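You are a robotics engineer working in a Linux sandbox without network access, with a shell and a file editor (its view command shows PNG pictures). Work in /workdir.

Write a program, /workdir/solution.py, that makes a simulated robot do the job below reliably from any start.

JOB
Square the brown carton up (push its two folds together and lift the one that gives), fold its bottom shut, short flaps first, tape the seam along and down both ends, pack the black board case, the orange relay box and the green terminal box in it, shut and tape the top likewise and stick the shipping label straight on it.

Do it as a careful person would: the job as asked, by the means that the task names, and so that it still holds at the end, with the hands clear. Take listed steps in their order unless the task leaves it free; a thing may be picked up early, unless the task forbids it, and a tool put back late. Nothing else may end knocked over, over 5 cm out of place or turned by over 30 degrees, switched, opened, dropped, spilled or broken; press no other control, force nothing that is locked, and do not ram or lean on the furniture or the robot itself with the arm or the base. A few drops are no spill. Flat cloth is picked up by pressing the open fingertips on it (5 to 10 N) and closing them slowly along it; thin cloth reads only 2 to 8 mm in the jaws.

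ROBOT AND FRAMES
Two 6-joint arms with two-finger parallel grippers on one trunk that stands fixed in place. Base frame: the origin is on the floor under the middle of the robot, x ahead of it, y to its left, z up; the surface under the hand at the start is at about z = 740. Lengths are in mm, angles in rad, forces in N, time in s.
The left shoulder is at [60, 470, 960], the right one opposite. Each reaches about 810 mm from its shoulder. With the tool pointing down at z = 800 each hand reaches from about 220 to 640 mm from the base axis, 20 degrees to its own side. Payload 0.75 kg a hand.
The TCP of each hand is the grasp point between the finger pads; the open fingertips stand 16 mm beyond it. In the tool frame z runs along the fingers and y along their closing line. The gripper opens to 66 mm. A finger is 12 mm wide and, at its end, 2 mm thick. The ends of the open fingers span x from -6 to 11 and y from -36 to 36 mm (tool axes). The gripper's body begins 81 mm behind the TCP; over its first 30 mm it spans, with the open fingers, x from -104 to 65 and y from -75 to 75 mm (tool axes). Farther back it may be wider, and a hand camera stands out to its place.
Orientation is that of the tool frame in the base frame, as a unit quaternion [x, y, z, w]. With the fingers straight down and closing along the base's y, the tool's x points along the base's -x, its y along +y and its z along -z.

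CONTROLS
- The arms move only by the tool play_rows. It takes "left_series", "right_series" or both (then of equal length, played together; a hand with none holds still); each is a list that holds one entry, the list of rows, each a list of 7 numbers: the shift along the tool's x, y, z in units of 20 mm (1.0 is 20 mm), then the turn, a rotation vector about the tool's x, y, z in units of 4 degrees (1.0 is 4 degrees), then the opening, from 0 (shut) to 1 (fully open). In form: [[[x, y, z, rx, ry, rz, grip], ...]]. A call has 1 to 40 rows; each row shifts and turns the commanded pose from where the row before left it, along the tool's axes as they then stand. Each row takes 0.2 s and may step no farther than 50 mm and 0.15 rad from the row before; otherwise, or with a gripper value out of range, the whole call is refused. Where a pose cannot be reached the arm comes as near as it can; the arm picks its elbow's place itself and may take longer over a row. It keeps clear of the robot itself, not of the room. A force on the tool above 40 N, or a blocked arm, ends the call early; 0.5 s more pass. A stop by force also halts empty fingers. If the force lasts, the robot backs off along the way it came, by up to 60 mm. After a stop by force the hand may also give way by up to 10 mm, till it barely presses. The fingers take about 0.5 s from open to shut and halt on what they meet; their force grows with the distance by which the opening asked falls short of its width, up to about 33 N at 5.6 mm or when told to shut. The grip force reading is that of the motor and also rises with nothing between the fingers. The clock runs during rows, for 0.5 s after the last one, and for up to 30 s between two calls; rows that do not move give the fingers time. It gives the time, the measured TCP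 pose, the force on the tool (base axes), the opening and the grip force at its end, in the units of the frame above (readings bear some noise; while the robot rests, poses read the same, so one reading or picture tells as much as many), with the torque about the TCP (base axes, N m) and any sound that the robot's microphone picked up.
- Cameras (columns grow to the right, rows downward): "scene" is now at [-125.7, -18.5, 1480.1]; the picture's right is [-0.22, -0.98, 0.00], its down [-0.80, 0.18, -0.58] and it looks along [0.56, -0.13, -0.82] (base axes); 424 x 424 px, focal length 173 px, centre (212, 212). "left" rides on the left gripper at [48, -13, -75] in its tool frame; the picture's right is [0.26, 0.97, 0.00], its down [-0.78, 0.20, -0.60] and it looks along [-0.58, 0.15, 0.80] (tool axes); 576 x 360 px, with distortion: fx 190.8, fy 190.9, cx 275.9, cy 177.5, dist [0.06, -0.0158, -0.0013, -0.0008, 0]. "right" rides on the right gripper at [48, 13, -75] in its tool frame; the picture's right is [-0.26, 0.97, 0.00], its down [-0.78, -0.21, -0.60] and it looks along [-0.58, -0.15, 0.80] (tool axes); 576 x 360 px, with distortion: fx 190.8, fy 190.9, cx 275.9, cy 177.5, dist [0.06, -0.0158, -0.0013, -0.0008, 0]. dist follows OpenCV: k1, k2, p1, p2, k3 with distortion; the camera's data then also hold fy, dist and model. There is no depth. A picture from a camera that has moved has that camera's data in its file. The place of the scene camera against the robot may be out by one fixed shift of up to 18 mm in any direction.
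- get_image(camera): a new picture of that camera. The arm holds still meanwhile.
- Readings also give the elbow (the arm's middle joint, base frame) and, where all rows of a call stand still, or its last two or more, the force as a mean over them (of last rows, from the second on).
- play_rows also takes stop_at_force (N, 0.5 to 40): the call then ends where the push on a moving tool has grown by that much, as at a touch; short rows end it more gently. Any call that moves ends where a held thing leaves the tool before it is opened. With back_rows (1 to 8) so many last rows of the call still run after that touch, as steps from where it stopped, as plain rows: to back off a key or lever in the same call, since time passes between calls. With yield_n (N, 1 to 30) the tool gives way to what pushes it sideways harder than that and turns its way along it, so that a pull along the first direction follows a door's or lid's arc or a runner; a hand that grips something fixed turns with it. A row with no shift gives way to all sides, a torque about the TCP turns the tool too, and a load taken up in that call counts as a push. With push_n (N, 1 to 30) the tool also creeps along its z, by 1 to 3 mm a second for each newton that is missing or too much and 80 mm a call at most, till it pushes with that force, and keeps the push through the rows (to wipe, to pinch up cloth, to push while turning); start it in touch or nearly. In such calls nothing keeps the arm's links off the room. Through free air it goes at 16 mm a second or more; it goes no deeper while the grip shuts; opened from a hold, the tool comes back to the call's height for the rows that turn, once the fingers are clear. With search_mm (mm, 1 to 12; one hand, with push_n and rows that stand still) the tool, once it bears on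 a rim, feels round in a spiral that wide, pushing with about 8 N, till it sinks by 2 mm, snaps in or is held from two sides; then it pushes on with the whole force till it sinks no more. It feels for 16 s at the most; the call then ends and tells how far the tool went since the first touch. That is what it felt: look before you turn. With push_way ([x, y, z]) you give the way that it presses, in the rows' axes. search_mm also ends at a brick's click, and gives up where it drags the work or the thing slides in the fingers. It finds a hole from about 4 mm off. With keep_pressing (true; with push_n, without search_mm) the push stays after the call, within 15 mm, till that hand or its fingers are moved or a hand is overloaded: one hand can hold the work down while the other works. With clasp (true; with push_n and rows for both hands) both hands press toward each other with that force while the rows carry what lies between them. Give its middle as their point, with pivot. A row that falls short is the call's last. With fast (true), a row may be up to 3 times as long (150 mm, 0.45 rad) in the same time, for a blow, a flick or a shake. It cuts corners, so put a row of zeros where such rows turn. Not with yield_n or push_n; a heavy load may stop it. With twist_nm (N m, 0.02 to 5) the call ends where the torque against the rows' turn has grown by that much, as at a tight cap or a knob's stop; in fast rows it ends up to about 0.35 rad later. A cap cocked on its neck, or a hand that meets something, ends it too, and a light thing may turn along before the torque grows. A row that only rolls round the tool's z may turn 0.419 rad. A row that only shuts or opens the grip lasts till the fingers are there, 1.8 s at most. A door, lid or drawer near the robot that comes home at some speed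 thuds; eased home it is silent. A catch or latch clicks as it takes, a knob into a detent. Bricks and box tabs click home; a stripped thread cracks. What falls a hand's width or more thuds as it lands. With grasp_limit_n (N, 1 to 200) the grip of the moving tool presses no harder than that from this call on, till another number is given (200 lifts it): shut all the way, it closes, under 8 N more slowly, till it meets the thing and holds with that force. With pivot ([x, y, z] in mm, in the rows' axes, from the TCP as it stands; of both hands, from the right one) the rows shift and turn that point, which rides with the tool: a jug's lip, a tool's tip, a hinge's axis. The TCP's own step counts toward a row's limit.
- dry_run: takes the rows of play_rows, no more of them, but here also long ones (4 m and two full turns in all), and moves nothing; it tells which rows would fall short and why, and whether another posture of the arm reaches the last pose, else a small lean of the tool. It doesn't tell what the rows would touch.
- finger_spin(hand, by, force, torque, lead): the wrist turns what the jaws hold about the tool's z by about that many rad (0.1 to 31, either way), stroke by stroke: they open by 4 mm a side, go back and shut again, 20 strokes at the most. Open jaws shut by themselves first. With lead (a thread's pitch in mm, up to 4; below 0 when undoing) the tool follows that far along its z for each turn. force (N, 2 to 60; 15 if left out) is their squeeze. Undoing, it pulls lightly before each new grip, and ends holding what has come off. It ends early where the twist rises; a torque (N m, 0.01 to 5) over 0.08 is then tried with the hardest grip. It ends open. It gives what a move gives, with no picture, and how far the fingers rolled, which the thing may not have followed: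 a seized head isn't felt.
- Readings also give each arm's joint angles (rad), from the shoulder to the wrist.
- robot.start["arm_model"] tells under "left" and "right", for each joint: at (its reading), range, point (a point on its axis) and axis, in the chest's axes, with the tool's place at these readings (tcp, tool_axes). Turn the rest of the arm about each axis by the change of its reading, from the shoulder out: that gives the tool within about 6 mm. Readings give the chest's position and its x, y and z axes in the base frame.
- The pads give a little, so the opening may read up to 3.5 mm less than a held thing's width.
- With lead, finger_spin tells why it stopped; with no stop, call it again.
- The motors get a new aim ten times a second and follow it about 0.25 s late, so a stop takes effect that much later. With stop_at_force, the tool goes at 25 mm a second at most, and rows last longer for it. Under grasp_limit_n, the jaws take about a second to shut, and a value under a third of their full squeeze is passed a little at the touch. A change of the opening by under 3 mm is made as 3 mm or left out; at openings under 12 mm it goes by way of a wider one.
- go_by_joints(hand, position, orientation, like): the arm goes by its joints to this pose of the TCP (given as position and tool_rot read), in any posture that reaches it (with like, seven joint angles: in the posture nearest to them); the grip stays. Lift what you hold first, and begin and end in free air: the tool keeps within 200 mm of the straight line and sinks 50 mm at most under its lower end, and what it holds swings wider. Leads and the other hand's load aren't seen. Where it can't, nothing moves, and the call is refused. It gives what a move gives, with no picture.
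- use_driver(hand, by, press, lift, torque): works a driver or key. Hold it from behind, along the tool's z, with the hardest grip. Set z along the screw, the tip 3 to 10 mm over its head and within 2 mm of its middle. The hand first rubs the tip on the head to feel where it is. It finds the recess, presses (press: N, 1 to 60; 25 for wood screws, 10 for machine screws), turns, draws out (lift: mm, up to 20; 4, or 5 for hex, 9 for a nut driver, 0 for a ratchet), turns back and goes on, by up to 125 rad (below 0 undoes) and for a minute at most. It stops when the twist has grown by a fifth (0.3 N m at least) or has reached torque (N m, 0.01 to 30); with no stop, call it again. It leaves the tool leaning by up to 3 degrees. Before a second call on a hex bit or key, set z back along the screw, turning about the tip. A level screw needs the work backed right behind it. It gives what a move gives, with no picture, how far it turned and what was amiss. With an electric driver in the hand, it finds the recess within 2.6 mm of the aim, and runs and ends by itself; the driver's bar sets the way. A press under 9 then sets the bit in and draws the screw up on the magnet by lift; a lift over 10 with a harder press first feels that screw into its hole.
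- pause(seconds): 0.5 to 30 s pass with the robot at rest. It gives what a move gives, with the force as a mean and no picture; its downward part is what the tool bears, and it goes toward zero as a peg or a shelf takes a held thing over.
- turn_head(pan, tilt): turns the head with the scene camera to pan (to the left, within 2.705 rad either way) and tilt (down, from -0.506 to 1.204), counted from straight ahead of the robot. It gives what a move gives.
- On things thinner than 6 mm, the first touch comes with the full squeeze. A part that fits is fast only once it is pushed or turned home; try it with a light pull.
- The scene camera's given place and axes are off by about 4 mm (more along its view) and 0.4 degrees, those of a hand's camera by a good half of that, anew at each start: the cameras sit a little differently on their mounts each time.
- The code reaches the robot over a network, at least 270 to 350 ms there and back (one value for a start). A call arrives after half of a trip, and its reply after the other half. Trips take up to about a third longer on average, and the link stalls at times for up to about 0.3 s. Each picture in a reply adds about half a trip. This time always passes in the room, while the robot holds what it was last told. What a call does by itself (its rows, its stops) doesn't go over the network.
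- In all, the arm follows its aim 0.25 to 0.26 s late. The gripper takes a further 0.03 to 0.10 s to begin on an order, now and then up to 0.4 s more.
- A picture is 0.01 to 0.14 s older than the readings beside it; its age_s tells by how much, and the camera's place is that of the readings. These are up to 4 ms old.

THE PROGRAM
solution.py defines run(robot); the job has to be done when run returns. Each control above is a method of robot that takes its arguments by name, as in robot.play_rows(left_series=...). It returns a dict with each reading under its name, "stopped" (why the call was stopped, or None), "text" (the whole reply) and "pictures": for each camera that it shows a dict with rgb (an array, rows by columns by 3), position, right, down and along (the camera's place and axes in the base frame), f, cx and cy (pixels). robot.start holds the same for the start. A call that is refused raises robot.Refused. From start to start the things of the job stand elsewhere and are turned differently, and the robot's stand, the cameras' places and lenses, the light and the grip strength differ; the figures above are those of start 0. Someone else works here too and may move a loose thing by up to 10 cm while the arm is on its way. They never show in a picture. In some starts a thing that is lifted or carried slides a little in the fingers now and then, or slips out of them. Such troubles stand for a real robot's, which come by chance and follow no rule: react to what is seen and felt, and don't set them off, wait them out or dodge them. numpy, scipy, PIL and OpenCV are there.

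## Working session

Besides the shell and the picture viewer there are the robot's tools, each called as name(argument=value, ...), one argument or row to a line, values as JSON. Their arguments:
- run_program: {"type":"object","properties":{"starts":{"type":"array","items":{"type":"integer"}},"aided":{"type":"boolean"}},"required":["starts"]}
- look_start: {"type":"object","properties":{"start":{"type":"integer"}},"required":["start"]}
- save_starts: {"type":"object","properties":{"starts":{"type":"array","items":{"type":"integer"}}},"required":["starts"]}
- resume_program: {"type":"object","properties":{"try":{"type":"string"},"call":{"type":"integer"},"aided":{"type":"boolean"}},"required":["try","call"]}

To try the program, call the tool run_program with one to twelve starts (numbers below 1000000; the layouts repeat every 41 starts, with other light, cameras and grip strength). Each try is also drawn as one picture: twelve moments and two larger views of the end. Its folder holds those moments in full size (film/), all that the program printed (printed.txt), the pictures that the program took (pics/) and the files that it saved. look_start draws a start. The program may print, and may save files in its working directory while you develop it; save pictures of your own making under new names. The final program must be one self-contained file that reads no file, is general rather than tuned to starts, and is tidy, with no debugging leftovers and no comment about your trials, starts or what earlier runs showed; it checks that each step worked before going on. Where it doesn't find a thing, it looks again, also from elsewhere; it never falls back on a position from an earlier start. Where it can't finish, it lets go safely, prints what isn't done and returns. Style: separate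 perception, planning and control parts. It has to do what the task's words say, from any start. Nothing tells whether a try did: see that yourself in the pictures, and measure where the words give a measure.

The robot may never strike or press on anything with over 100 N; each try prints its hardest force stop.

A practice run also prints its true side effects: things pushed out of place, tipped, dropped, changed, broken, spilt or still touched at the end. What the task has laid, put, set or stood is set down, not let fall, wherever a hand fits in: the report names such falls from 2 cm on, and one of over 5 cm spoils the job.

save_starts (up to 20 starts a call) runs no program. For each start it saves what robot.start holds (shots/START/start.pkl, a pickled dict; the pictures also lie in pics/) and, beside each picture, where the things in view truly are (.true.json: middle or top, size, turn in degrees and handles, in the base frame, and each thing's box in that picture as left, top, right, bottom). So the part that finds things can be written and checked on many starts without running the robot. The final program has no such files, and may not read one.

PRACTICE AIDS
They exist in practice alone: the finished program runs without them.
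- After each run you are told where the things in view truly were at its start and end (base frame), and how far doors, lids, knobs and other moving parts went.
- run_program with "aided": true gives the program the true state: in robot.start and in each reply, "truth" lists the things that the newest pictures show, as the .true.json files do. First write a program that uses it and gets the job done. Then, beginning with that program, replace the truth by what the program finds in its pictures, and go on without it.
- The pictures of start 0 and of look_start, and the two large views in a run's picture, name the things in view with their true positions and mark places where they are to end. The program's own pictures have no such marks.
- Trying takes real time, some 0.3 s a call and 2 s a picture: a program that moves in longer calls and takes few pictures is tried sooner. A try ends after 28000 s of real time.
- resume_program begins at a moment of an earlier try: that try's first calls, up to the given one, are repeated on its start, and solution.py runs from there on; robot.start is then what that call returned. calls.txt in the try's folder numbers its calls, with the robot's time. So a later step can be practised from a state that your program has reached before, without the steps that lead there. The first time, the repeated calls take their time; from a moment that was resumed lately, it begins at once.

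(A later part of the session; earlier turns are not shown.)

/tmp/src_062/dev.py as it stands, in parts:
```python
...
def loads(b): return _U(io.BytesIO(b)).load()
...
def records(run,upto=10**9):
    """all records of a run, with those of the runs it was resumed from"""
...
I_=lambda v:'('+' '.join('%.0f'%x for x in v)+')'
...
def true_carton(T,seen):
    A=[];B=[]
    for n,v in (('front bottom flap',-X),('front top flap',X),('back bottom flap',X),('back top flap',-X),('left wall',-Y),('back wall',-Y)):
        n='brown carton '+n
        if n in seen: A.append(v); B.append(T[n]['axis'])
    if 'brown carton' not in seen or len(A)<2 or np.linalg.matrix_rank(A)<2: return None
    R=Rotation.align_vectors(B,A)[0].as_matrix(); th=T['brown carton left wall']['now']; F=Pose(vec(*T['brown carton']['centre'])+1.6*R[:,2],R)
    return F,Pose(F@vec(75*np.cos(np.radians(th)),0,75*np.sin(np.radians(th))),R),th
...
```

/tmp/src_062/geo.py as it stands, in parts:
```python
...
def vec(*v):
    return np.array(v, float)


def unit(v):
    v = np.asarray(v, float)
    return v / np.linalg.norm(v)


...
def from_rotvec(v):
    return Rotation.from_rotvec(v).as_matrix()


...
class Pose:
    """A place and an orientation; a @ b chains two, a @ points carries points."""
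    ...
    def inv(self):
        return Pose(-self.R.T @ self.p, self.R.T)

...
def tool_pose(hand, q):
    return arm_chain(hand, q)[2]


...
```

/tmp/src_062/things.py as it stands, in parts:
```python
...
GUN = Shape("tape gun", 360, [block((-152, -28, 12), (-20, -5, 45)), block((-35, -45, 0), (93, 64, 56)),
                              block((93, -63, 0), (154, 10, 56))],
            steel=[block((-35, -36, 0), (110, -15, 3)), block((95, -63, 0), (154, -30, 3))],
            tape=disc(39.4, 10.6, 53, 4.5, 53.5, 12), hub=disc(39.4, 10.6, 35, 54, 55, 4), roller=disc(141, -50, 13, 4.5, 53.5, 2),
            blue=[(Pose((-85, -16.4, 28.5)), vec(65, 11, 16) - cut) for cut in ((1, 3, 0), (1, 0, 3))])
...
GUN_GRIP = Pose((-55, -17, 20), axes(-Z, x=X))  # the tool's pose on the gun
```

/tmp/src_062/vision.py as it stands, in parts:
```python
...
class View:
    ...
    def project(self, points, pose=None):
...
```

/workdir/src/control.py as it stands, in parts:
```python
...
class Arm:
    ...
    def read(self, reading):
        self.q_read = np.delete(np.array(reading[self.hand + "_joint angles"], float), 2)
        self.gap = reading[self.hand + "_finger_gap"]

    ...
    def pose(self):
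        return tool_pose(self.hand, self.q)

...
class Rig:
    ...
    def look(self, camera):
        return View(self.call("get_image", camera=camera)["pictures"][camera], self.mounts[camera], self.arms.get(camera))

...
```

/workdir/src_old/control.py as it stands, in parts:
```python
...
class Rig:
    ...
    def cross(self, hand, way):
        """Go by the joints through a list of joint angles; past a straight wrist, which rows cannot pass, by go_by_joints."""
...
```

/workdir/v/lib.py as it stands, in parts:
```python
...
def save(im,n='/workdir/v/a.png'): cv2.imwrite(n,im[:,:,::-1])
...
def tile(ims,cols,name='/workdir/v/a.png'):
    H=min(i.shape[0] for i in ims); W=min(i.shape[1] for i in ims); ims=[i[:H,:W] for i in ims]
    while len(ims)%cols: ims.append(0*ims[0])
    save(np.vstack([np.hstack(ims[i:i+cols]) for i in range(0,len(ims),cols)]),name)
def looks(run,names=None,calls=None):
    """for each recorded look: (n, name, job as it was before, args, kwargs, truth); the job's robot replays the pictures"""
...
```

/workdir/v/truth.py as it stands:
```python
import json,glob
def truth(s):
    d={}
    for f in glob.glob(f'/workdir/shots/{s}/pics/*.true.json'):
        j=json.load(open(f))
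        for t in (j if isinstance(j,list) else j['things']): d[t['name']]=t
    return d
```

```bash
cd /workdir && ./lc 63 | cut -c1-200 | head -130
```

```text
02:38:18
== 063_start13
@5 tape its bottom (#201, 0 s, cpu 1)
#202 scene |black (354 124 753) y17 t0 C(313 -220 864) y-62 t90 BB=90 FB=90 LB=90 Lw=88 |green (501 11 755) y-120 t0 |feeder (634 30 777) y-79 t0 |ora
*202 thing tape(621 -651 -5) NO s0.71 s0.47 s0.32 s0.37 s0.71 5s
#203 R(322 -497 1267) e(-2 -1 -0)0
*204 thing tape(622 -652 -5) s0.92 f0.72
*205 thing tape(622 -651 -5) s0.92 f0.74
#206 R(322 -497 1269) e(-2 -0 1)1
#207 R(565 -665 829) e(-1 -1 -1)0 |gun (624 -647 769) y-4 t0
#208 R(566 -664 830) e(1 -0 -0)0
*209 closely tape(622 -651 -5) err(-2 -4 -1) NO f0.47
*210 thing tape(622 -651 -5) err(-2 -4 -1) s0.86 f0.86
#211 R(566 -664 830) e(1 0 -0)0
#212 R(565 -663 768) e(-1 0 0)1
#213 R(565 -663 760) e(-0 0 -0)1
#214 R(566 -662 760) e(0 1 -0)0
#215 R(407 -648 760) e(4 -1 0)0 F(10 -4 -7) |gun (466 -640 769) y-10 t0
#216 R(404 -649 760) e(2 -1 -0)0
#217 R(403 -648 828) e(0 -1 -2)1
#218 R(322 -496 1266) e(-2 0 -1)0
*219 thing tape(463 -644 -10) s0.91 f0.78
#220 R(483 -514 1215) e(-1 -1 -1)0
#221 J R(475 -512 1367) e(-10 1 151)45
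#222 R(403 -664 831) e(0 1 1)0
#223 R(402 -666 829) e(-1 -1 -1)0
#224 R(402 -665 830) e(-1 1 -0)0
*225 closely tape(463 -644 -10) err(-3 -4 -0) NO f0.40
*226 thing tape(464 -644 -11) err(-2 -4 -1) s0.91 f0.91
#227 R(403 -665 831) e(-0 0 0)0
#228 R(406 -652 770) e(0 -0 -0)0
#229 R(406 -650 762) e(-1 0 0)0
#230 R(406 -650 762) e(-0 0 0)0 |gun (466 -642 772) y-10 t5
#231 R(398 -690 788) e(-1 -0 -1)0 F(-6 9 2)
#232 R(482 -361 1164) e(-0 -2 -2)1 F(3 -2 -10)
*233 carton bu (382 -186 -62) a88 (90 90 90 90) err(0 1 0 -1) a88 f0.97
#234 L(358 -138 929) e(2 -3 -1)1 F(2 -6 25) R(406 -212 1137) e(-0 -0 3)1 F(-1 -1 1)
*237 gun_grip (2 -0 -2)(1 -16 1) f0.43
*238 carton bu (382 -186 -62) a87 (90 90 90 90) err(0 1 0 -0) a88 f0.96
#239 L(358 -137 930) e(2 -3 -1)1 F(2 -4 26) R(408 -212 1134) e(1 -1 -0)1 F(0 -2 -9)
#240 R(408 -210 1136) e(-0 1 2)0 F(-0 -3 -8)
#241 R(407 -209 1136) e(-1 1 2)1 F(4 4 -4)
#242 R(408 -212 1134) e(0 -2 -1)1 F(3 3 -4)
!#243 L(357 -137 929) e(2 -2 -2)1 F(2 -3 25) R(409 -210 1127) e(1 0 4)1 F(0 2 10) rip
!#244 L(357 -137 930) e(2 -2 -0)1 F(-2 1 25) R(400 -192 1116) e(5 -6 2)2 F(-2 -2 4) rip
!#245 L(357 -137 930) e(2 -2 -1)1 F(0 0 26) R(419 -230 1110) e(6 -11 -5)3 F(2 2 -0) rip
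#246 L(357 -137 931) e(1 -2 0)1 F(-2 5 24) R(508 -403 1076) e(-30 55 76)25 F(-8 1 -4) C(822 -341 873) y-94 t0
#247 L(357 -136 929) e(1 -2 -1)0 F(-2 5 24) R(536 -459 1002) e(-2 -2 2)2 F(-7 3 -1)
*250 gun_grip (0 1 0)(1 -16 0) f0.66
*251 carton bu (382 -186 -62) a87 (90 90 90 90) err(0 0 0 -0) a88 f0.85
#252 L(357 -137 930) e(1 -2 -1)1 F(-2 4 25) R(535 -462 999) e(-1 -2 0)3 F(10 -4 -11)
#253 R(535 -459 999) e(-1 1 0)0 F(-7 3 -2)
!#254 L(357 -137 930) e(1 -2 -0)1 F(0 -2 25) R(528 -444 996) e(-1 3 -0)2 F(2 -6 1) rip
!#255 L(357 -138 930) e(2 -3 -0)1 F(0 -3 26) R(528 -442 972) e(-1 5 -1)3 F(4 -6 0) rip
#256 L(357 -138 929) e(2 -3 -2)1 F(0 -2 26) R(528 -441 943) e(-1 6 -2)2 F(2 -5 0)
!#257 L(357 -138 930) e(2 -3 -0)1 F(-1 -2 25) R(481 -351 1118) e(14 -23 -7)7 F(9 -0 -4) snap
#258 L(357 -137 930) e(1 -2 -1)1 F(0 -1 26) R(468 -326 1125) e(1 2 0)2 F(11 2 -3)
*261 gun_grip (3 1 2)(0 -21 -1) f0.61
*262 carton bu (382 -186 -62) a87 (90 90 90 90) err(0 1 0 -1) a88 f0.97
#263 L(357 -137 930) e(1 -2 -1)1 F(-1 -1 26) R(465 -326 1129) e(-1 3 -0)2 F(3 3 -9)
#264 R(468 -330 1131) e(2 -1 2)1 F(10 3 -2)
#265 R(464 -328 1128) e(-1 1 -1)0 F(10 2 -2)
#266 R(464 -330 1128) e(-1 -1 -1)0 F(-6 -1 -6)
!#267 L(357 -137 929) e(1 -2 -1)1 F(-1 -0 26) R(469 -334 1117) e(3 -5 0)3 F(2 -2 7) rip
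!#268 L(356 -137 929) e(1 -2 -1)1 F(-1 -2 24) R(466 -329 1105) e(-2 5 -5)3 F(0 1 5) rip
!#269 L(356 -137 929) e(1 -2 -1)1 F(-1 -1 25) R(423 -247 1104) e(-2 2 -5)3 F(4 0 3) rip, rip, rip
#270 L(333 -86 983) e(0 1 -0)0
*271 carton bu (382 -186 -62) a87 (90 90 90 90) err(-0 1 0 -0) a88 f0.96
#272 L(333 -85 983) e(-0 2 -1)0
#273 L(400 -90 955) e(-2 -0 -1)1
#274 L(402 -89 956) e(0 -0 0)1
#275 L(404 -90 925) e(2 -1 -1)0
#276 L(405 -90 923) e(3 -0 -3)2 F(-8 7 24)
!#277 L(405 -90 924) e(3 -1 -2)2 F(-9 11 24) R(381 -166 1105) e(1 -0 -4)2 F(-2 -6 1) rip, rip
#278 L(405 -90 922) e(3 -1 -3)2 F(1 0 25) R(282 21 1094) e(33 -61 65)23 F(-0 -12 -6)
#279 L(405 -90 922) e(3 -1 -3)2 F(0 1 25) R(251 80 1029) e(3 -2 1)2 F(0 -14 -2)
*282 gun_grip (3 -1 6)(-2 -22 0) f0.73
*283 carton bu (381 -186 -62) a87 (90 90 90 90) err(-0 0 0 0) a88 f1.00
#284 L(405 -90 922) e(3 -1 -3)2 F(-0 1 24) R(247 78 1030) e(5 -2 2)2 F(1 -13 -3)
#285 R(242 80 1028) e(-0 -1 0)0 F(1 1 -0)
!#286 L(405 -90 923) e(3 -1 -3)2 F(2 -4 25) R(248 68 1029) e(-1 0 4)1 F(-4 15 -4) rip
#287 L(403 -92 923) e(1 -2 -3)2 F(1 -4 23) R(240 75 1013) e(-10 7 12)3 F(-4 12 7)
#288 L(404 -92 923) e(1 -3 -3)2 F(-5 0 23) R(265 61 971) e(15 -7 -4)2 F(-0 4 0) C(319 -225 864) y-59 t90 BT=-3
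!#289 L(405 -92 923) e(2 -2 -3)2 F(5 -5 24) R(288 -4 1156) e(-57 105 -30)6 F(0 3 -9) snap
#290 L(404 -92 922) e(2 -2 -4)2 F(3 -4 24) R(345 -107 1181) e(0 2 -6)2 F(2 11 -0)
#291 L(412 -27 964) e(1 -0 -2)0 C(324 -154 893) y-60 t88 BT=0
! at move:1774 < perform:1945 < lay_gun_down:2181 < tape:2303
! Trouble: the right arm cannot reach [ 414. -488. 954.]
#292 R(345 -108 1241) e(0 1 -6)2 F(-3 -7 -10)
!#293 R(347 -109 1244) e(2 -0 -3)2 C(345 -150 869) y-63 t70 thud, thud
#294 R(296 -130 1263) e(2 2 -6)2
#295 L(419 23 995) e(1 -2 -2)0 C(351 -103 903) y-63 t70
#296 R(325 -496 1268) e(1 0 1)0
#297 L(324 494 1264) e(0 -2 -4)0 C(383 487 1111) y-11 t18
@5 tape its bottom (#297, 728 s, cpu 15)
*298 carton bu (381 -186 -62) a87 (90 90 90 90) NO f0.00 f0.00 f0.00 f0.00 f0.00 f0.00 s0.17 f0.04 s0.12 f0.15 s0.12 f0.14 s0.11 f0.18 s0.11 f0.17 s0.
*299 carton bu (381 -186 -62) a87 (90 90 90 90) NO f0.00 f0.00 f0.00 f0.00 f0.00 f0.00 s0.17 f0.05 s0.12 f0.16 s0.12 f0.17 s0.11 f0.19 s0.11 f0.18 s0.
#300 L(323 494 1263) e(-1 -2 -4)1
#301 L(424 16 1045) e(42 54 31)24
#302 L(382 -39 1012) e(-1 -1 -2)0
*303 carton bu (381 -186 -62) a87 (90 90 90 90) NO f0.00 f0.00 f0.00 f0.00 f0.00 f0.00 s0.48 f0.22 s0.29 f0.04 s0.37 f0.10 s0.37 f0.02 s0.36 f0.02 s0.
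#304 L(382 -40 1014) e(-0 -3 -1)0
#305 L(428 147 979) e(0 -3 -1)0 BB=87 |green (487 36 755) y-113 t0 |orange (431 74 757) y35 t0
*306 carton bu (381 -186 -62) a87 (90 90 90 90) NO f0.03 f0.03 f0.03 f0.03 f0.03 f0.03 s0.26 f0.00 s0.01 f0.05 s0.06 f0.04 s0.12 f0.11 s0.21 f0.14 s0.
#307 L(428 146 979) e(-0 -3 -1)0
#308 L(405 334 982) e(-0 -2 -1)0
#309 left RB=90
*309 carton bu (381 -186 -62) a87 (90 90 90 90) NO f0.02 f0.02 f0.02 f0.02 f0.02 f0.02 s0.23 f0.00 s0.09 f0.17 s0.15 f0.30 s0.26 f0.00 s0.28 f0.02 s0.
#310 L(323 495 1266) e(-1 -1 -2)0
#311 R(322 -496 1272) e(-2 1 5)0
#312 R(411 -100 996) e(2 1 1)0
*313 carton bu (381 -186 -62) a87 (90 90 90 90) NO f0.00 f0.00 f0.00 f0.00 f0.01 f0.02 s0.51 f0.37 s0.09 f0.00 s0.34 f0.26 s0.25 f0.48 s0.39 f0.16 s0.
#314 R(410 -99 996) e(1 3 1)0
#315 R(420 -364 976) e(2 2 2)0
*316 carton bu (381 -186 -62) a87 (90 90 90 90) NO f0.02 f0.02 f0.00 f0.02 f0.02 f0.02 s0.34 f0.02 s0.22 f0.02 s0.24 f0.02 s0.24 f0.02 s0.26 f0.02 s0.
#317 R(419 -365 977) e(2 1 3)0
#318 R(419 -564 974) e(1 2 0)0
*319 carton bu (381 -186 -62) a87 (90 90 90 90) NO f0.00 f0.00 f0.00 f0.00 f0.00 f0.00 s0.36 f0.00 s0.18 f0.01 s0.24 f0.00 s0.24 f0.12 s0.26 f0.00 s0.
#320 R(326 -496 1268) e(2 1 1)0
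! at find:2039 < find_carton:2053 < find_flaps:2062 < tape:2291
! Trouble: the carton is not to be seen
#321 R(287 -492 1314) e(1 1 1)1
#322 L(286 492 1312) e(-0 -0 -2)0
#323 R(325 -497 1268) e(1 -0 0)0
#324 L(324 496 1266) e(0 -0 -2)0
@5 tape its bottom (#324, 879 s, cpu 102)
*325 carton bu (381 -186 -62) a87 (90 90 90 90) NO f0.00 f0.00 f0.00 f0.00 f0.00 f0.00 s0.39 f0.24 s0.47 f0.37 s0.46 f0.46 s0.46 f0.48 s0.46 f0.49 s0.
*326 carton bu (381 -186 -62) a87 (90 90 90 90) NO f0.00 f0.00 f0.00 f0.00 f0.00 f0.00 s0.39 f0.23 s0.47 f0.40 s0.46 f0.47 s0.46 f0.48 s0.46 f0.49 s0.
#327 L(324 496 1265) e(-0 -1 -3)0
#328 L(425 18 1048) e(42 56 33)23
```

```bash
cd /workdir && python3 v/show.py 63 3 0.9 235 280 281 282 283 298; ls runs/063_start13/film
```

```text
[235, 280, 281, 282, 283, 298]
00_0s.png
01_64s.png
02_150s.png
03_244s.png
04_380s.png
05_492s.png
06_604s.png
07_678s.png
08_736s.png
09_879s.png
10_1030s.png
11_1166s.png
```

View /workdir/v/a.png

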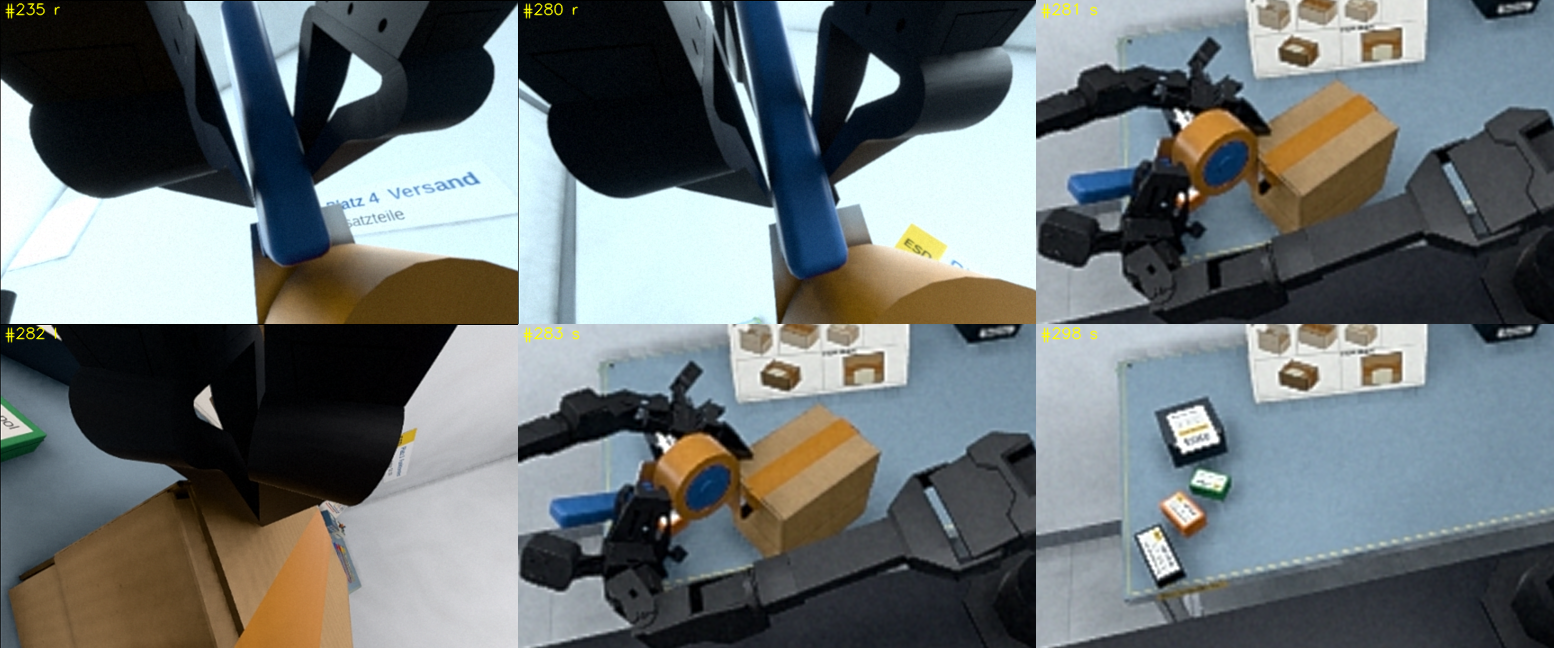

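```bash
cd /workdir && python3 - <<'E'
exec(open('/workdir/v/lib.py').read())
ims=[]
for run,ns in (('63',(237,282)),('58_17',(222,534))):
    for r in records(run):
        if r[0]=='call' and r[1] in ns:
            p=r[4]['pictures']; p=list(p.values())[0]['rgb']; print(r[1],r[3])
            ims.append(cv2.resize(np.clip(255*(p[150:330,150:450]/255.)**.6,0,255).astype(np.uint8),None,fx=2.5,fy=2.5,interpolation=cv2.INTER_CUBIC))
tile(ims,2)
E
```

```text
237 {'camera': 'left'}
282 {'camera': 'left'}
222 {'camera': 'left'}
534 {'camera': 'left'}
```

View /workdir/v/a.png

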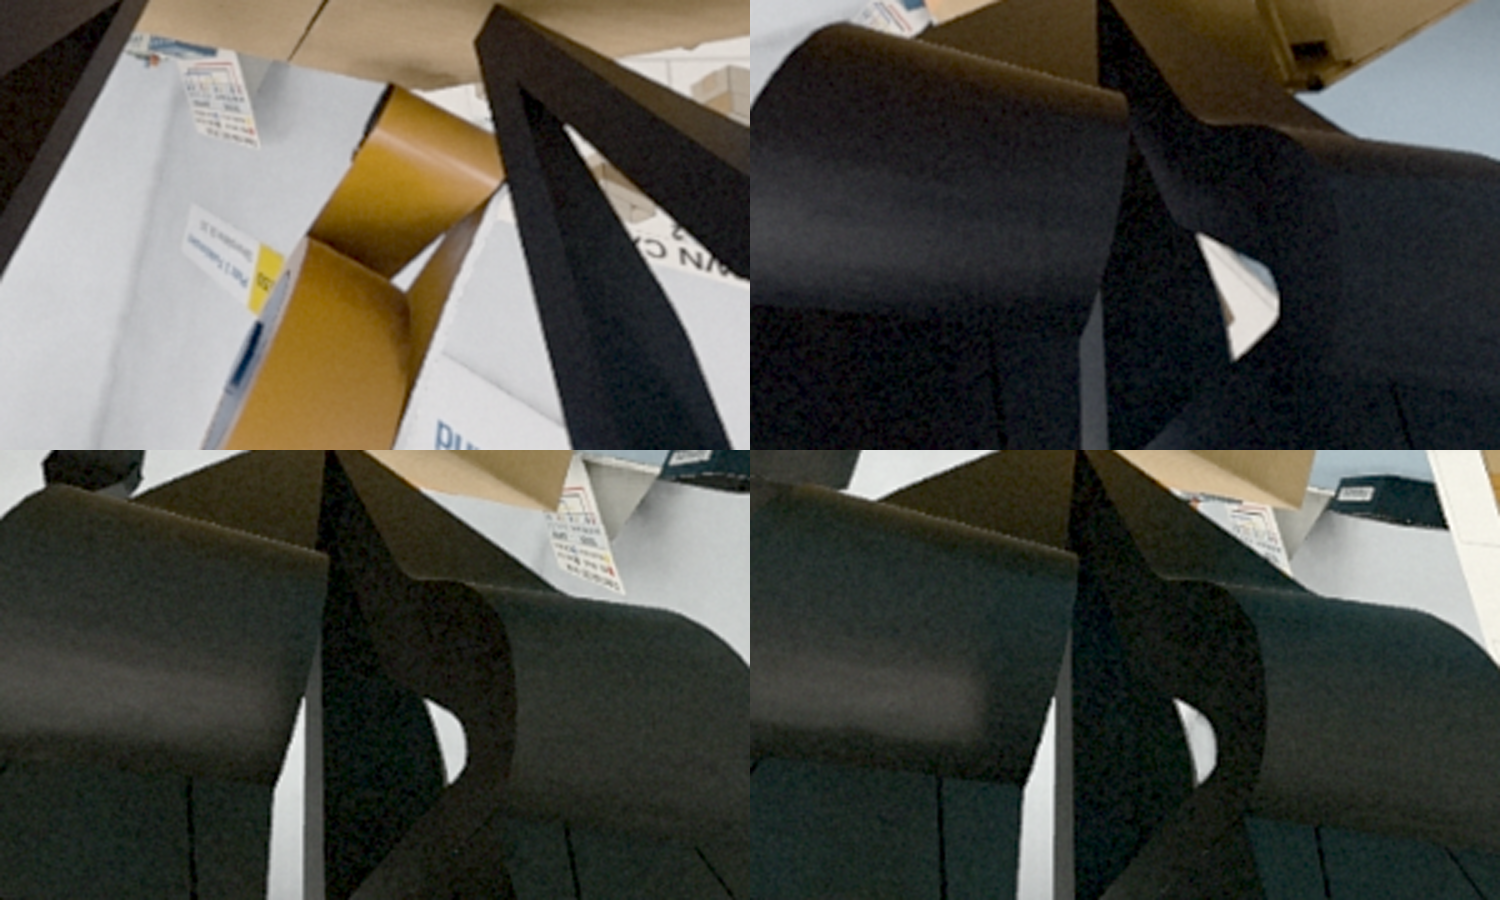

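```bash
cd /workdir && python3 - <<'E'
exec(open('/workdir/v/lib.py').read())
ims=[]
for run,ns in (('63',(282,)),('58_17',(222,))):
    for r in records(run):
        if r[0]=='call' and r[1] in ns:
            p=r[4]['pictures']; p=list(p.values())[0]['rgb']; print(r[1],r[3])
            ims.append(cv2.resize(np.clip(255*(p[100:190,225:345][::-1,::-1]/255.)**.6,0,255).astype(np.uint8),None,fx=5,fy=5,interpolation=cv2.INTER_CUBIC))
tile(ims,2)
E
python3 - <<'E'
from PIL import Image
ims=[Image.open('/workdir/runs/063_start13/film/'+f) for f in ('07_678s.png','08_736s.png')]
print(ims[0].size)
W,H=ims[0].size
o=Image.new('RGB',(2*W,H)); o.paste(ims[0],(0,0)); o.paste(ims[1],(W,0)); o.thumbnail((1400,700)); o.save('/workdir/v/b.png')
E
```

```text
282 {'camera': 'left'}
222 {'camera': 'left'}
(640, 400)
```

View /workdir/v/a.png

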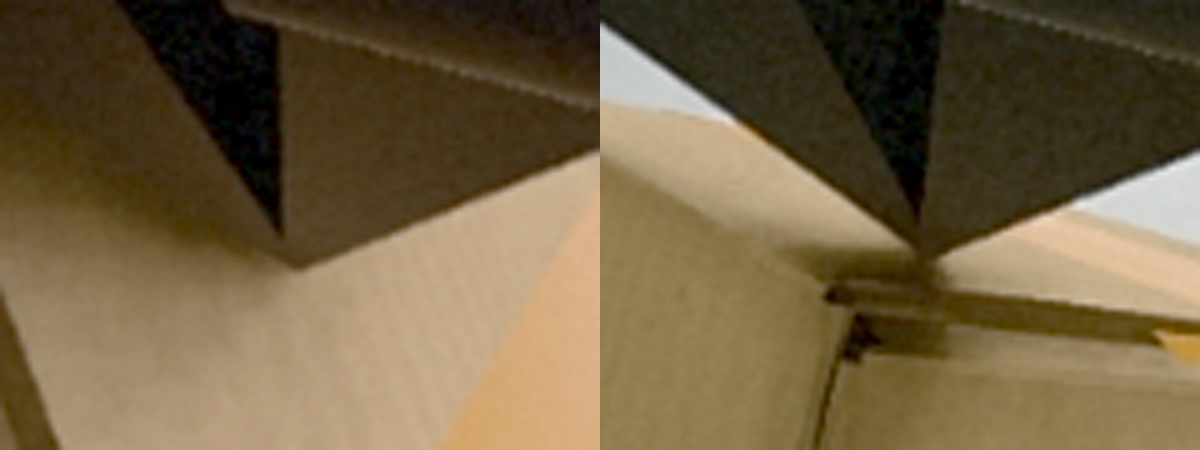

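View /workdir/v/b.png

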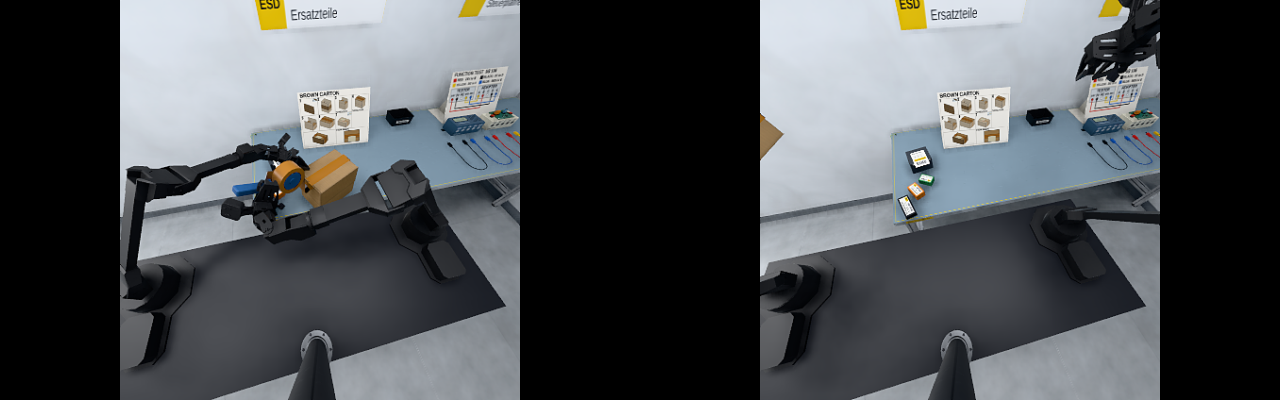

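```bash
cd /workdir && grep -n "def from_above" -A10 src/vision.py; python3 - <<'E'
exec(open('/workdir/v/lib.py').read())
ims=[]
for run in ('59_0','59_1','59_8','63','58_17','59_3'):
  for n,name,job,a,k,T in looks(run,('closely',)):
    if a[0] is GUN and len(ims)<6:
        v=job.rig.look('right'); P=job.after.places[GUN]
        xs,ys=np.meshgrid(np.linspace(60,180,480),np.linspace(40,-80,480))
        out=[]
        pts=P@np.c_[xs.ravel(),ys.ravel(),np.full(xs.size,54.)]
        uv=v.project(pts).reshape(480,480,2).astype(np.float32)
        im=cv2.remap(v.rgb.astype(np.uint8),uv[...,0],uv[...,1],cv2.INTER_CUBIC)
        cv2.circle(im,(int((141-60)*4),int((40+50)*4)),52,(255,0,0),1)
        ims.append(im); print(run,n,(P.inv()@v.pose.p).round()); break
tile(ims,3)
E
```

```text
65:    def from_above(self, height, low, high, scale):
66-        """The picture as a map of the bench, right for what lies at that height; and each cell's place."""
67-        x, y = np.meshgrid(np.arange(low[0], high[0], scale), np.arange(low[1], high[1], scale), indexing="ij")
68-        places = np.stack([x, y, np.full_like(x, height)], -1)
69-        return self.sample(self.project(places)), places
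70-
71-
72-def rays_hit(blocks, eye, points, limit=np.inf):
73-    """Whether the rays from the eye through the points meet a block (pose, half size); limit 1 is at the point."""
74-    hit = np.zeros(len(points), bool)
75-    for pose, half in blocks:
59_0 234 [-101.  -11.  166.]
59_1 56 [-101.   -5.  168.]
59_8 59 [-104.   -4.  165.]
63 209 [-101.   -4.  162.]
58_17 56 [-11. -33. 159.]
```

View /workdir/v/a.png

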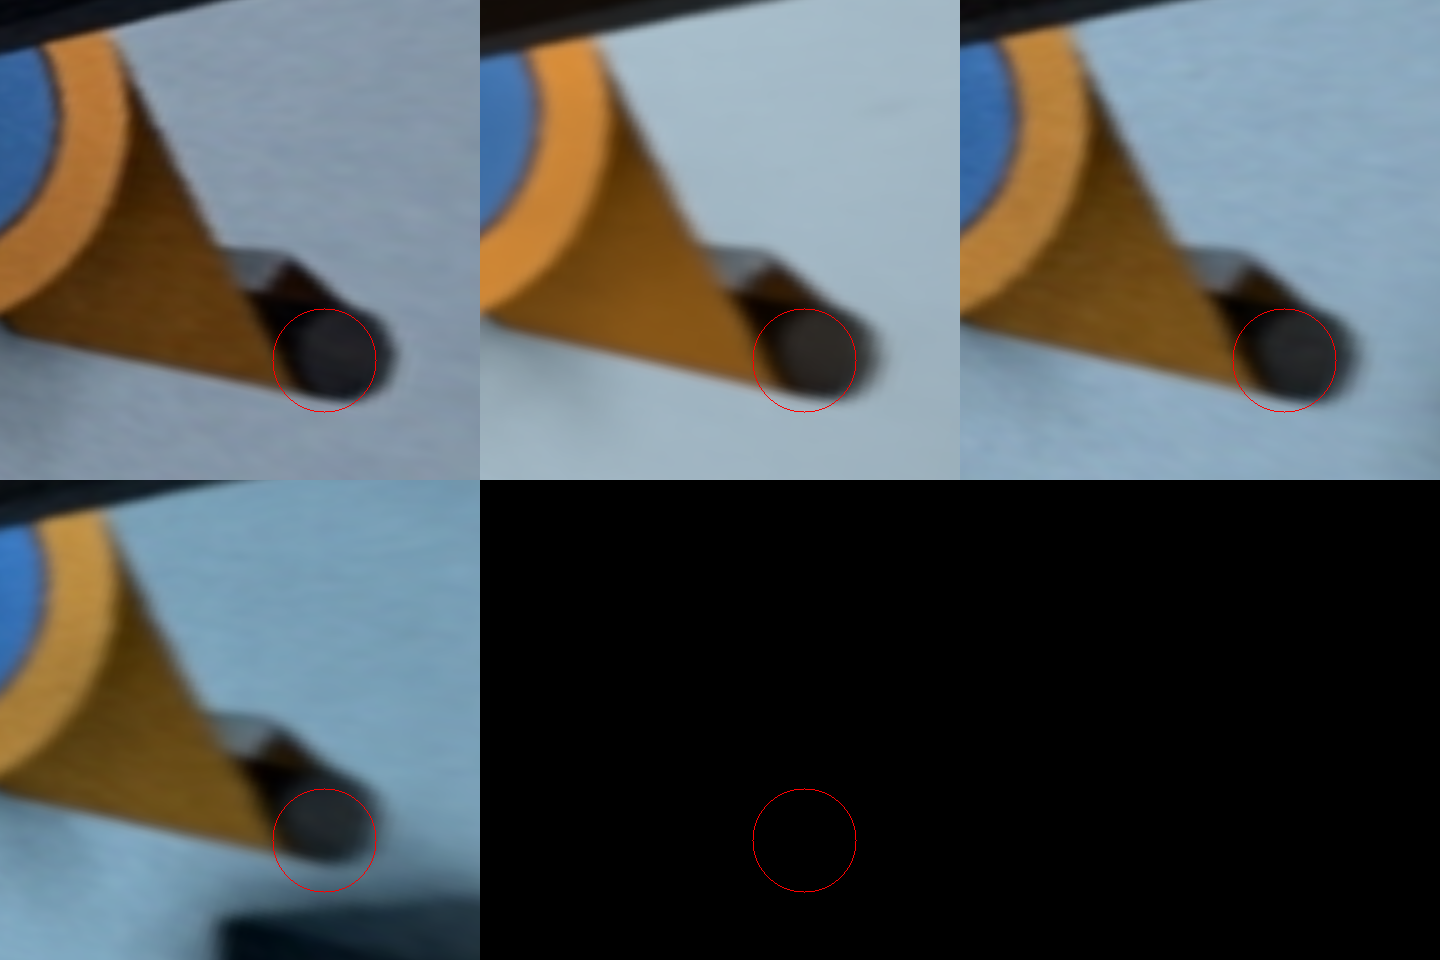

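```bash
cd /workdir && cat > v/gunlog.py <<'E'
exec(open('/workdir/v/lib.py').read())
run,a,b=sys.argv[1],int(sys.argv[2]),int(sys.argv[3])
zero=None
for r in records(run):
    if r[0]=='eye' and r[2] in('calibrate','carton'): zero=loads(r[6])[0]['right']['zero']
    if r[0]=='call' and a<=r[1]<=b and r[2]!='get_image':
        T={t['name']:t for t in r[4].get('truth') or []}
        if 'blue tape gun' not in T: continue
        t=T['blue tape gun']; tool=tool_pose('right',np.delete(np.array(r[4]['right_joint angles']),2)+zero)
        c=tool.inv()@vec(*t['centre']); h=tool.inv()@vec(*t['handles'][0]); d=unit(c-h); d0=unit(GUN_GRIP.inv().R@vec(93.7,16.4,0))
        print(r[1],'c',I_(c-GUN_GRIP.inv()@vec(0,0,29)),'pivot %.0f inplane %.1f'%(np.degrees(np.arcsin(d[2])-np.arcsin(d0[2])),np.degrees(np.arctan2(d[1],d[0])-np.arctan2(d0[1],d0[0]))),'gap',r[4]['right_finger_gap'],'f',r[4]['right_finger_force'],r[4].get('heard',''))
E
python3 v/gunlog.py 63 229 293; echo; python3 v/gunlog.py 58_17 189 229
```

```text
229 c (2 -6 7) pivot 2 inplane -1.3 gap 41.6 f 0.0 
230 c (2 -4 3) pivot 1 inplane -1.0 gap 22.1 f 29.4 
231 c (4 -3 7) pivot 5 inplane -0.8 gap 21.8 f 28.8 
232 c (4 1 21) pivot 18 inplane -0.0 gap 21.8 f 29.2 
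234 c (5 -1 20) pivot 18 inplane 0.4 gap 21.8 f 28.8 
239 c (4 0 20) pivot 18 inplane 0.6 gap 21.8 f 28.6 
240 c (4 0 21) pivot 18 inplane 0.3 gap 21.8 f 29.2 
241 c (4 -0 20) pivot 18 inplane 1.0 gap 21.8 f 28.9 
242 c (4 -1 20) pivot 18 inplane 0.2 gap 21.8 f 29.2 
243 c (3 -0 19) pivot 17 inplane 0.1 gap 21.8 f 29.5 rip
244 c (3 -1 19) pivot 17 inplane -0.5 gap 21.8 f 29.0 rip
245 c (4 -0 18) pivot 16 inplane -0.6 gap 21.8 f 29.2 rip
246 c (4 1 19) pivot 17 inplane -0.5 gap 21.8 f 28.6 
247 c (4 0 20) pivot 17 inplane -1.1 gap 21.8 f 28.9 
252 c (4 1 20) pivot 17 inplane -1.1 gap 21.8 f 28.8 
253 c (4 1 20) pivot 17 inplane -0.9 gap 21.8 f 29.1 
254 c (3 -5 19) pivot 16 inplane -6.7 gap 22.8 f 28.5 rip
255 c (3 -5 19) pivot 16 inplane -7.7 gap 22.8 f 29.3 rip
256 c (2 -6 19) pivot 15 inplane -7.3 gap 22.8 f 28.7 
257 c (6 0 24) pivot 20 inplane -2.5 gap 21.8 f 29.1 snap
258 c (6 -0 23) pivot 20 inplane -2.2 gap 21.8 f 28.8 
263 c (6 0 24) pivot 20 inplane -2.3 gap 21.8 f 29.1 
264 c (6 1 23) pivot 20 inplane -1.9 gap 21.8 f 29.2 
265 c (6 -0 24) pivot 20 inplane -1.9 gap 21.8 f 29.1 
266 c (5 -0 24) pivot 20 inplane -2.3 gap 21.8 f 28.7 
267 c (6 2 23) pivot 20 inplane 0.5 gap 21.8 f 29.0 rip
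268 c (5 3 24) pivot 21 inplane 0.6 gap 21.8 f 29.3 rip
269 c (5 2 24) pivot 22 inplane 0.6 gap 21.8 f 28.4 rip, rip, rip
270 c (5 2 24) pivot 22 inplane 1.4 gap 22.1 f 28.6 
272 c (5 2 24) pivot 22 inplane 1.4 gap 22.1 f 28.8 
273 c (6 2 25) pivot 22 inplane 1.4 gap 22.1 f 29.1 
274 c (6 2 25) pivot 22 inplane 1.4 gap 22.1 f 28.8 
275 c (6 2 25) pivot 22 inplane 1.4 gap 22.1 f 28.6 
276 c (7 2 24) pivot 21 inplane 1.2 gap 22.1 f 29.5 
277 c (4 1 22) pivot 21 inplane 1.0 gap 22.1 f 29.2 rip, rip
278 c (4 -3 26) pivot 23 inplane -0.6 gap 21.8 f 29.2 
279 c (5 -2 27) pivot 23 inplane 0.2 gap 21.8 f 28.6 
284 c (5 -3 26) pivot 23 inplane -0.0 gap 21.8 f 28.5 
285 c (5 -1 26) pivot 23 inplane 0.5 gap 21.8 f 29.1 
286 c (4 -0 25) pivot 22 inplane 1.7 gap 21.8 f 29.2 rip
287 c (4 -2 24) pivot 20 inplane -0.1 gap 21.8 f 28.5 
288 c (6 5 22) pivot 19 inplane 6.9 gap 23.1 f 29.3 
289 c (4 -1 29) pivot 26 inplane 1.4 gap 21.8 f 29.4 snap
290 c (5 -1 30) pivot 26 inplane 1.2 gap 21.8 f 29.5 
291 c (4 -2 29) pivot 26 inplane 0.7 gap 21.8 f 29.1 
292 c (5 -2 30) pivot 26 inplane 1.3 gap 21.8 f 29.4 

189 c (-0 3 2) pivot 1 inplane 0.8 gap 22.1 f 28.7 
190 c (0 -1 2) pivot 3 inplane -0.1 gap 22.1 f 27.8 
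191 c (3 -1 5) pivot 5 inplane 0.4 gap 21.8 f 27.2 
192 c (3 -1 4) pivot 4 inplane -0.4 gap 21.8 f 27.4 
197 c (4 -2 4) pivot 4 inplane -0.7 gap 21.8 f 27.6 
198 c (3 -2 5) pivot 4 inplane -0.5 gap 21.8 f 28.5 
199 c (2 -6 7) pivot 8 inplane -4.9 gap 22.4 f 28.0 rip
200 c (3 -7 8) pivot 8 inplane -5.8 gap 22.8 f 28.3 rip
201 c (2 -8 8) pivot 8 inplane -6.6 gap 22.8 f 28.0 
202 c (6 -4 8) pivot 7 inplane -1.5 gap 21.8 f 28.5 snap
203 c (7 -4 9) pivot 7 inplane -1.5 gap 21.8 f 28.1 
207 c (7 -4 9) pivot 8 inplane -1.1 gap 21.8 f 27.5 
208 c (7 -3 8) pivot 7 inplane 0.2 gap 21.8 f 28.1 rip
209 c (7 -3 7) pivot 6 inplane -0.1 gap 21.8 f 27.8 rip
210 c (6 -3 9) pivot 6 inplane 0.2 gap 21.8 f 28.2 rip, rip, rip
211 c (6 -2 9) pivot 7 inplane 0.9 gap 21.8 f 28.5 
213 c (5 -3 9) pivot 7 inplane 1.0 gap 21.8 f 27.8 
214 c (5 -3 9) pivot 6 inplane 0.7 gap 21.8 f 28.4 
215 c (5 -3 9) pivot 6 inplane 0.7 gap 21.8 f 28.0 
216 c (6 -3 9) pivot 7 inplane 0.5 gap 21.8 f 28.1 
217 c (6 -3 9) pivot 5 inplane 0.1 gap 21.8 f 28.3 rip, rip
218 c (7 -4 13) pivot 5 inplane 0.5 gap 21.8 f 28.0 
219 c (8 -3 14) pivot 5 inplane 0.4 gap 21.8 f 28.1 
223 c (9 -4 14) pivot 6 inplane 0.8 gap 21.8 f 28.2 
224 c (9 -3 13) pivot 5 inplane 0.8 gap 21.8 f 27.8 
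225 c (9 -1 12) pivot 4 inplane 1.9 gap 22.1 f 28.5 rip
226 c (10 -0 11) pivot 3 inplane 3.2 gap 22.1 f 27.6 rip
227 c (9 1 11) pivot 4 inplane 3.4 gap 22.1 f 28.0 
228 c (9 -0 10) pivot 4 inplane 3.1 gap 22.4 f 27.9 
229 c (6 -2 13) pivot 7 inplane 2.2 gap 22.1 f 27.5 snap
```

```bash
cd /workdir && for r in 059_start* 060_start8; do for d in runs/$r; do echo -n "$(basename $d): "; grep gun_grip $d/log.txt | sed -E 's/.*gun_grip //' | tr '\n' ' ' | cut -c1-260; echo; done; done; ./lc 60 | grep -A45 'gun_grip' | cut -c1-170 | sed -n 18,42p
```

```text
059_start0: (1 0 2)(-3 -2 -0)  f0.65  (3 0 2)(-2 -3 -2)  f0.69  (3 0 0)(1 5 0)  f0.61  

059_start1: 
059_start13: 
059_start14: 
059_start19: 
059_start2: 
059_start25: 
059_start27: 
059_start3: 
059_start30: 
059_start5: 
059_start8: (-1 0 2)(-1 -2 -0)  f0.67  (0 -1 2)(-3 -7 -2)  f0.60  (-3 -1 5)(-0 1 -2)  f0.67  

060_start8: 
```

```bash
cd /workdir && cat > v/gunlog.py <<'E'
exec(open('/workdir/v/lib.py').read())
run,a,b=sys.argv[1],int(sys.argv[2]),int(sys.argv[3])
zero=None; T={}; C=None
for r in records(run):
    if r[0]=='eye' and r[2] in('calibrate','carton'): zero=loads(r[6])[0]['right']['zero']
    if r[0]=='call':
        N={t['name']:t for t in r[4].get('truth') or []}; T.update(N)
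        t=true_carton(T,set(N))
        if t and abs(t[1].R[2,1])>.9: C=t[1]
    if r[0]=='call' and a<=r[1]<=b and r[2]!='get_image':
        if 'blue tape gun' not in N: continue
        t=T['blue tape gun']; tool=tool_pose('right',np.delete(np.array(r[4]['right_joint angles']),2)+zero)
        G0=tool@GUN_GRIP.inv(); h=G0.R.T@(vec(*t['handles'][0])-t['centre']); w=np.cross(unit(h),unit(vec(-93.7,-16.4,0))); w=-unit(w)*np.arcsin(np.linalg.norm(w))
        G=Pose(t['centre'],G0.R@from_rotvec(w)); ro=G@vec(141,-50,0); ax=C.R[:,0]*np.sign(-C.R[1,0]); ay=np.cross(Z,ax); d=ro-C.p
        print(r[1],'roller s %.0f y %.0f z %.0f'%(-d@ax,d@ay,d[2]-49.6),'pitch %.0f'%(90+np.degrees(np.arctan2(-G.R[:,0]@ax,-G.R[2,0]))),'skew',I_(np.degrees([G.R[:,2]@ax,G.R[2,2]])),'w',I_(np.degrees(w)[1:]),'gap',r[4]['right_finger_gap'],r[4].get('heard',''))
E
python3 v/gunlog.py 63 242 290 | grep -v -E '^(27[0-5]|26[3-5])'; echo; python3 v/gunlog.py 58_17 224 228;  python3 v/gunlog.py 58_17 538 542
```

```text
242 roller s -51 y 4 z 18 pitch 77 skew (4 -0) w (17 -0) gap 21.8 
243 roller s -53 y 7 z 12 pitch 76 skew (4 -0) w (17 -0) gap 21.8 rip
244 roller s -82 y 4 z 13 pitch 61 skew (3 2) w (16 0) gap 21.8 rip
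245 roller s -122 y -4 z 6 pitch 61 skew (2 3) w (16 1) gap 21.8 rip
246 roller s -131 y 1 z -2 pitch 116 skew (3 -2) w (16 1) gap 21.8 
247 roller s -140 y 3 z -19 pitch 139 skew (2 -4) w (16 1) gap 21.8 
252 roller s -141 y -1 z -21 pitch 139 skew (2 -3) w (16 1) gap 21.8 
253 roller s -134 y -1 z -14 pitch 141 skew (2 -3) w (16 1) gap 21.8 
254 roller s -128 y -2 z -33 pitch 136 skew (3 -4) w (16 7) gap 22.8 rip
255 roller s -128 y -3 z -61 pitch 135 skew (4 -3) w (15 7) gap 22.8 rip
256 roller s -127 y -5 z -87 pitch 135 skew (4 -3) w (15 7) gap 22.8 
257 roller s -112 y 12 z 13 pitch 103 skew (3 -5) w (20 2) gap 21.8 snap
258 roller s -101 y 13 z 15 pitch 98 skew (3 -4) w (20 2) gap 21.8 
266 roller s -105 y -7 z 18 pitch 97 skew (3 0) w (20 2) gap 21.8 
267 roller s -99 y -3 z 11 pitch 101 skew (1 0) w (20 -1) gap 21.8 rip
268 roller s -67 y -4 z 11 pitch 109 skew (3 -0) w (21 -1) gap 21.8 rip
269 roller s 25 y -4 z 10 pitch 109 skew (2 -0) w (21 -1) gap 21.8 rip, rip, rip
276 roller s 27 y -7 z 11 pitch 109 skew (2 0) w (21 -1) gap 22.1 
277 roller s 111 y -4 z 10 pitch 108 skew (2 0) w (20 -1) gap 22.1 rip, rip
278 roller s 131 y 3 z 2 pitch 52 skew (3 1) w (22 1) gap 21.8 
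279 roller s 138 y 3 z -15 pitch 31 skew (2 3) w (22 -0) gap 21.8 
284 roller s 135 y -3 z -10 pitch 30 skew (1 2) w (22 0) gap 21.8 
285 roller s 139 y -4 z -11 pitch 29 skew (2 2) w (23 -0) gap 21.8 
286 roller s 126 y -6 z -9 pitch 29 skew (1 1) w (21 -2) gap 21.8 rip
287 roller s 126 y -7 z -10 pitch 24 skew (2 2) w (20 0) gap 21.8 
288 roller s 128 y -6 z -79 pitch 34 skew (-7 2) w (18 -7) gap 23.1 
289 roller s 204 y 12 z 38 pitch 81 skew (1 -2) w (25 -1) gap 21.8 snap
290 roller s 101 y 8 z 62 pitch 85 skew (1 -3) w (25 -1) gap 21.8 

224 roller s 136 y -2 z -10 pitch 29 skew (1 2) w (5 -1) gap 21.8 
225 roller s 125 y -1 z -8 pitch 30 skew (-0 1) w (4 -2) gap 22.1 rip
226 roller s 127 y -0 z -41 pitch 31 skew (-4 2) w (3 -3) gap 22.1 rip
227 roller s 127 y 3 z -67 pitch 31 skew (-3 2) w (4 -3) gap 22.1 
228 roller s 143 y -2 z -62 pitch 42 skew (-2 2) w (4 -3) gap 22.4 
538 roller s 138 y 1 z -10 pitch 28 skew (1 2) w (8 -1) gap 21.8 
539 roller s 128 y 1 z -20 pitch 32 skew (-0 1) w (8 -4) gap 22.4 rip
540 roller s 126 y 0 z -50 pitch 32 skew (-0 2) w (8 -5) gap 22.4 rip, snap, rip
541 roller s 125 y 3 z -65 pitch 31 skew (0 2) w (9 -5) gap 22.8 rip
542 roller s 144 y -0 z -59 pitch 44 skew (0 2) w (8 -5) gap 22.8 
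```

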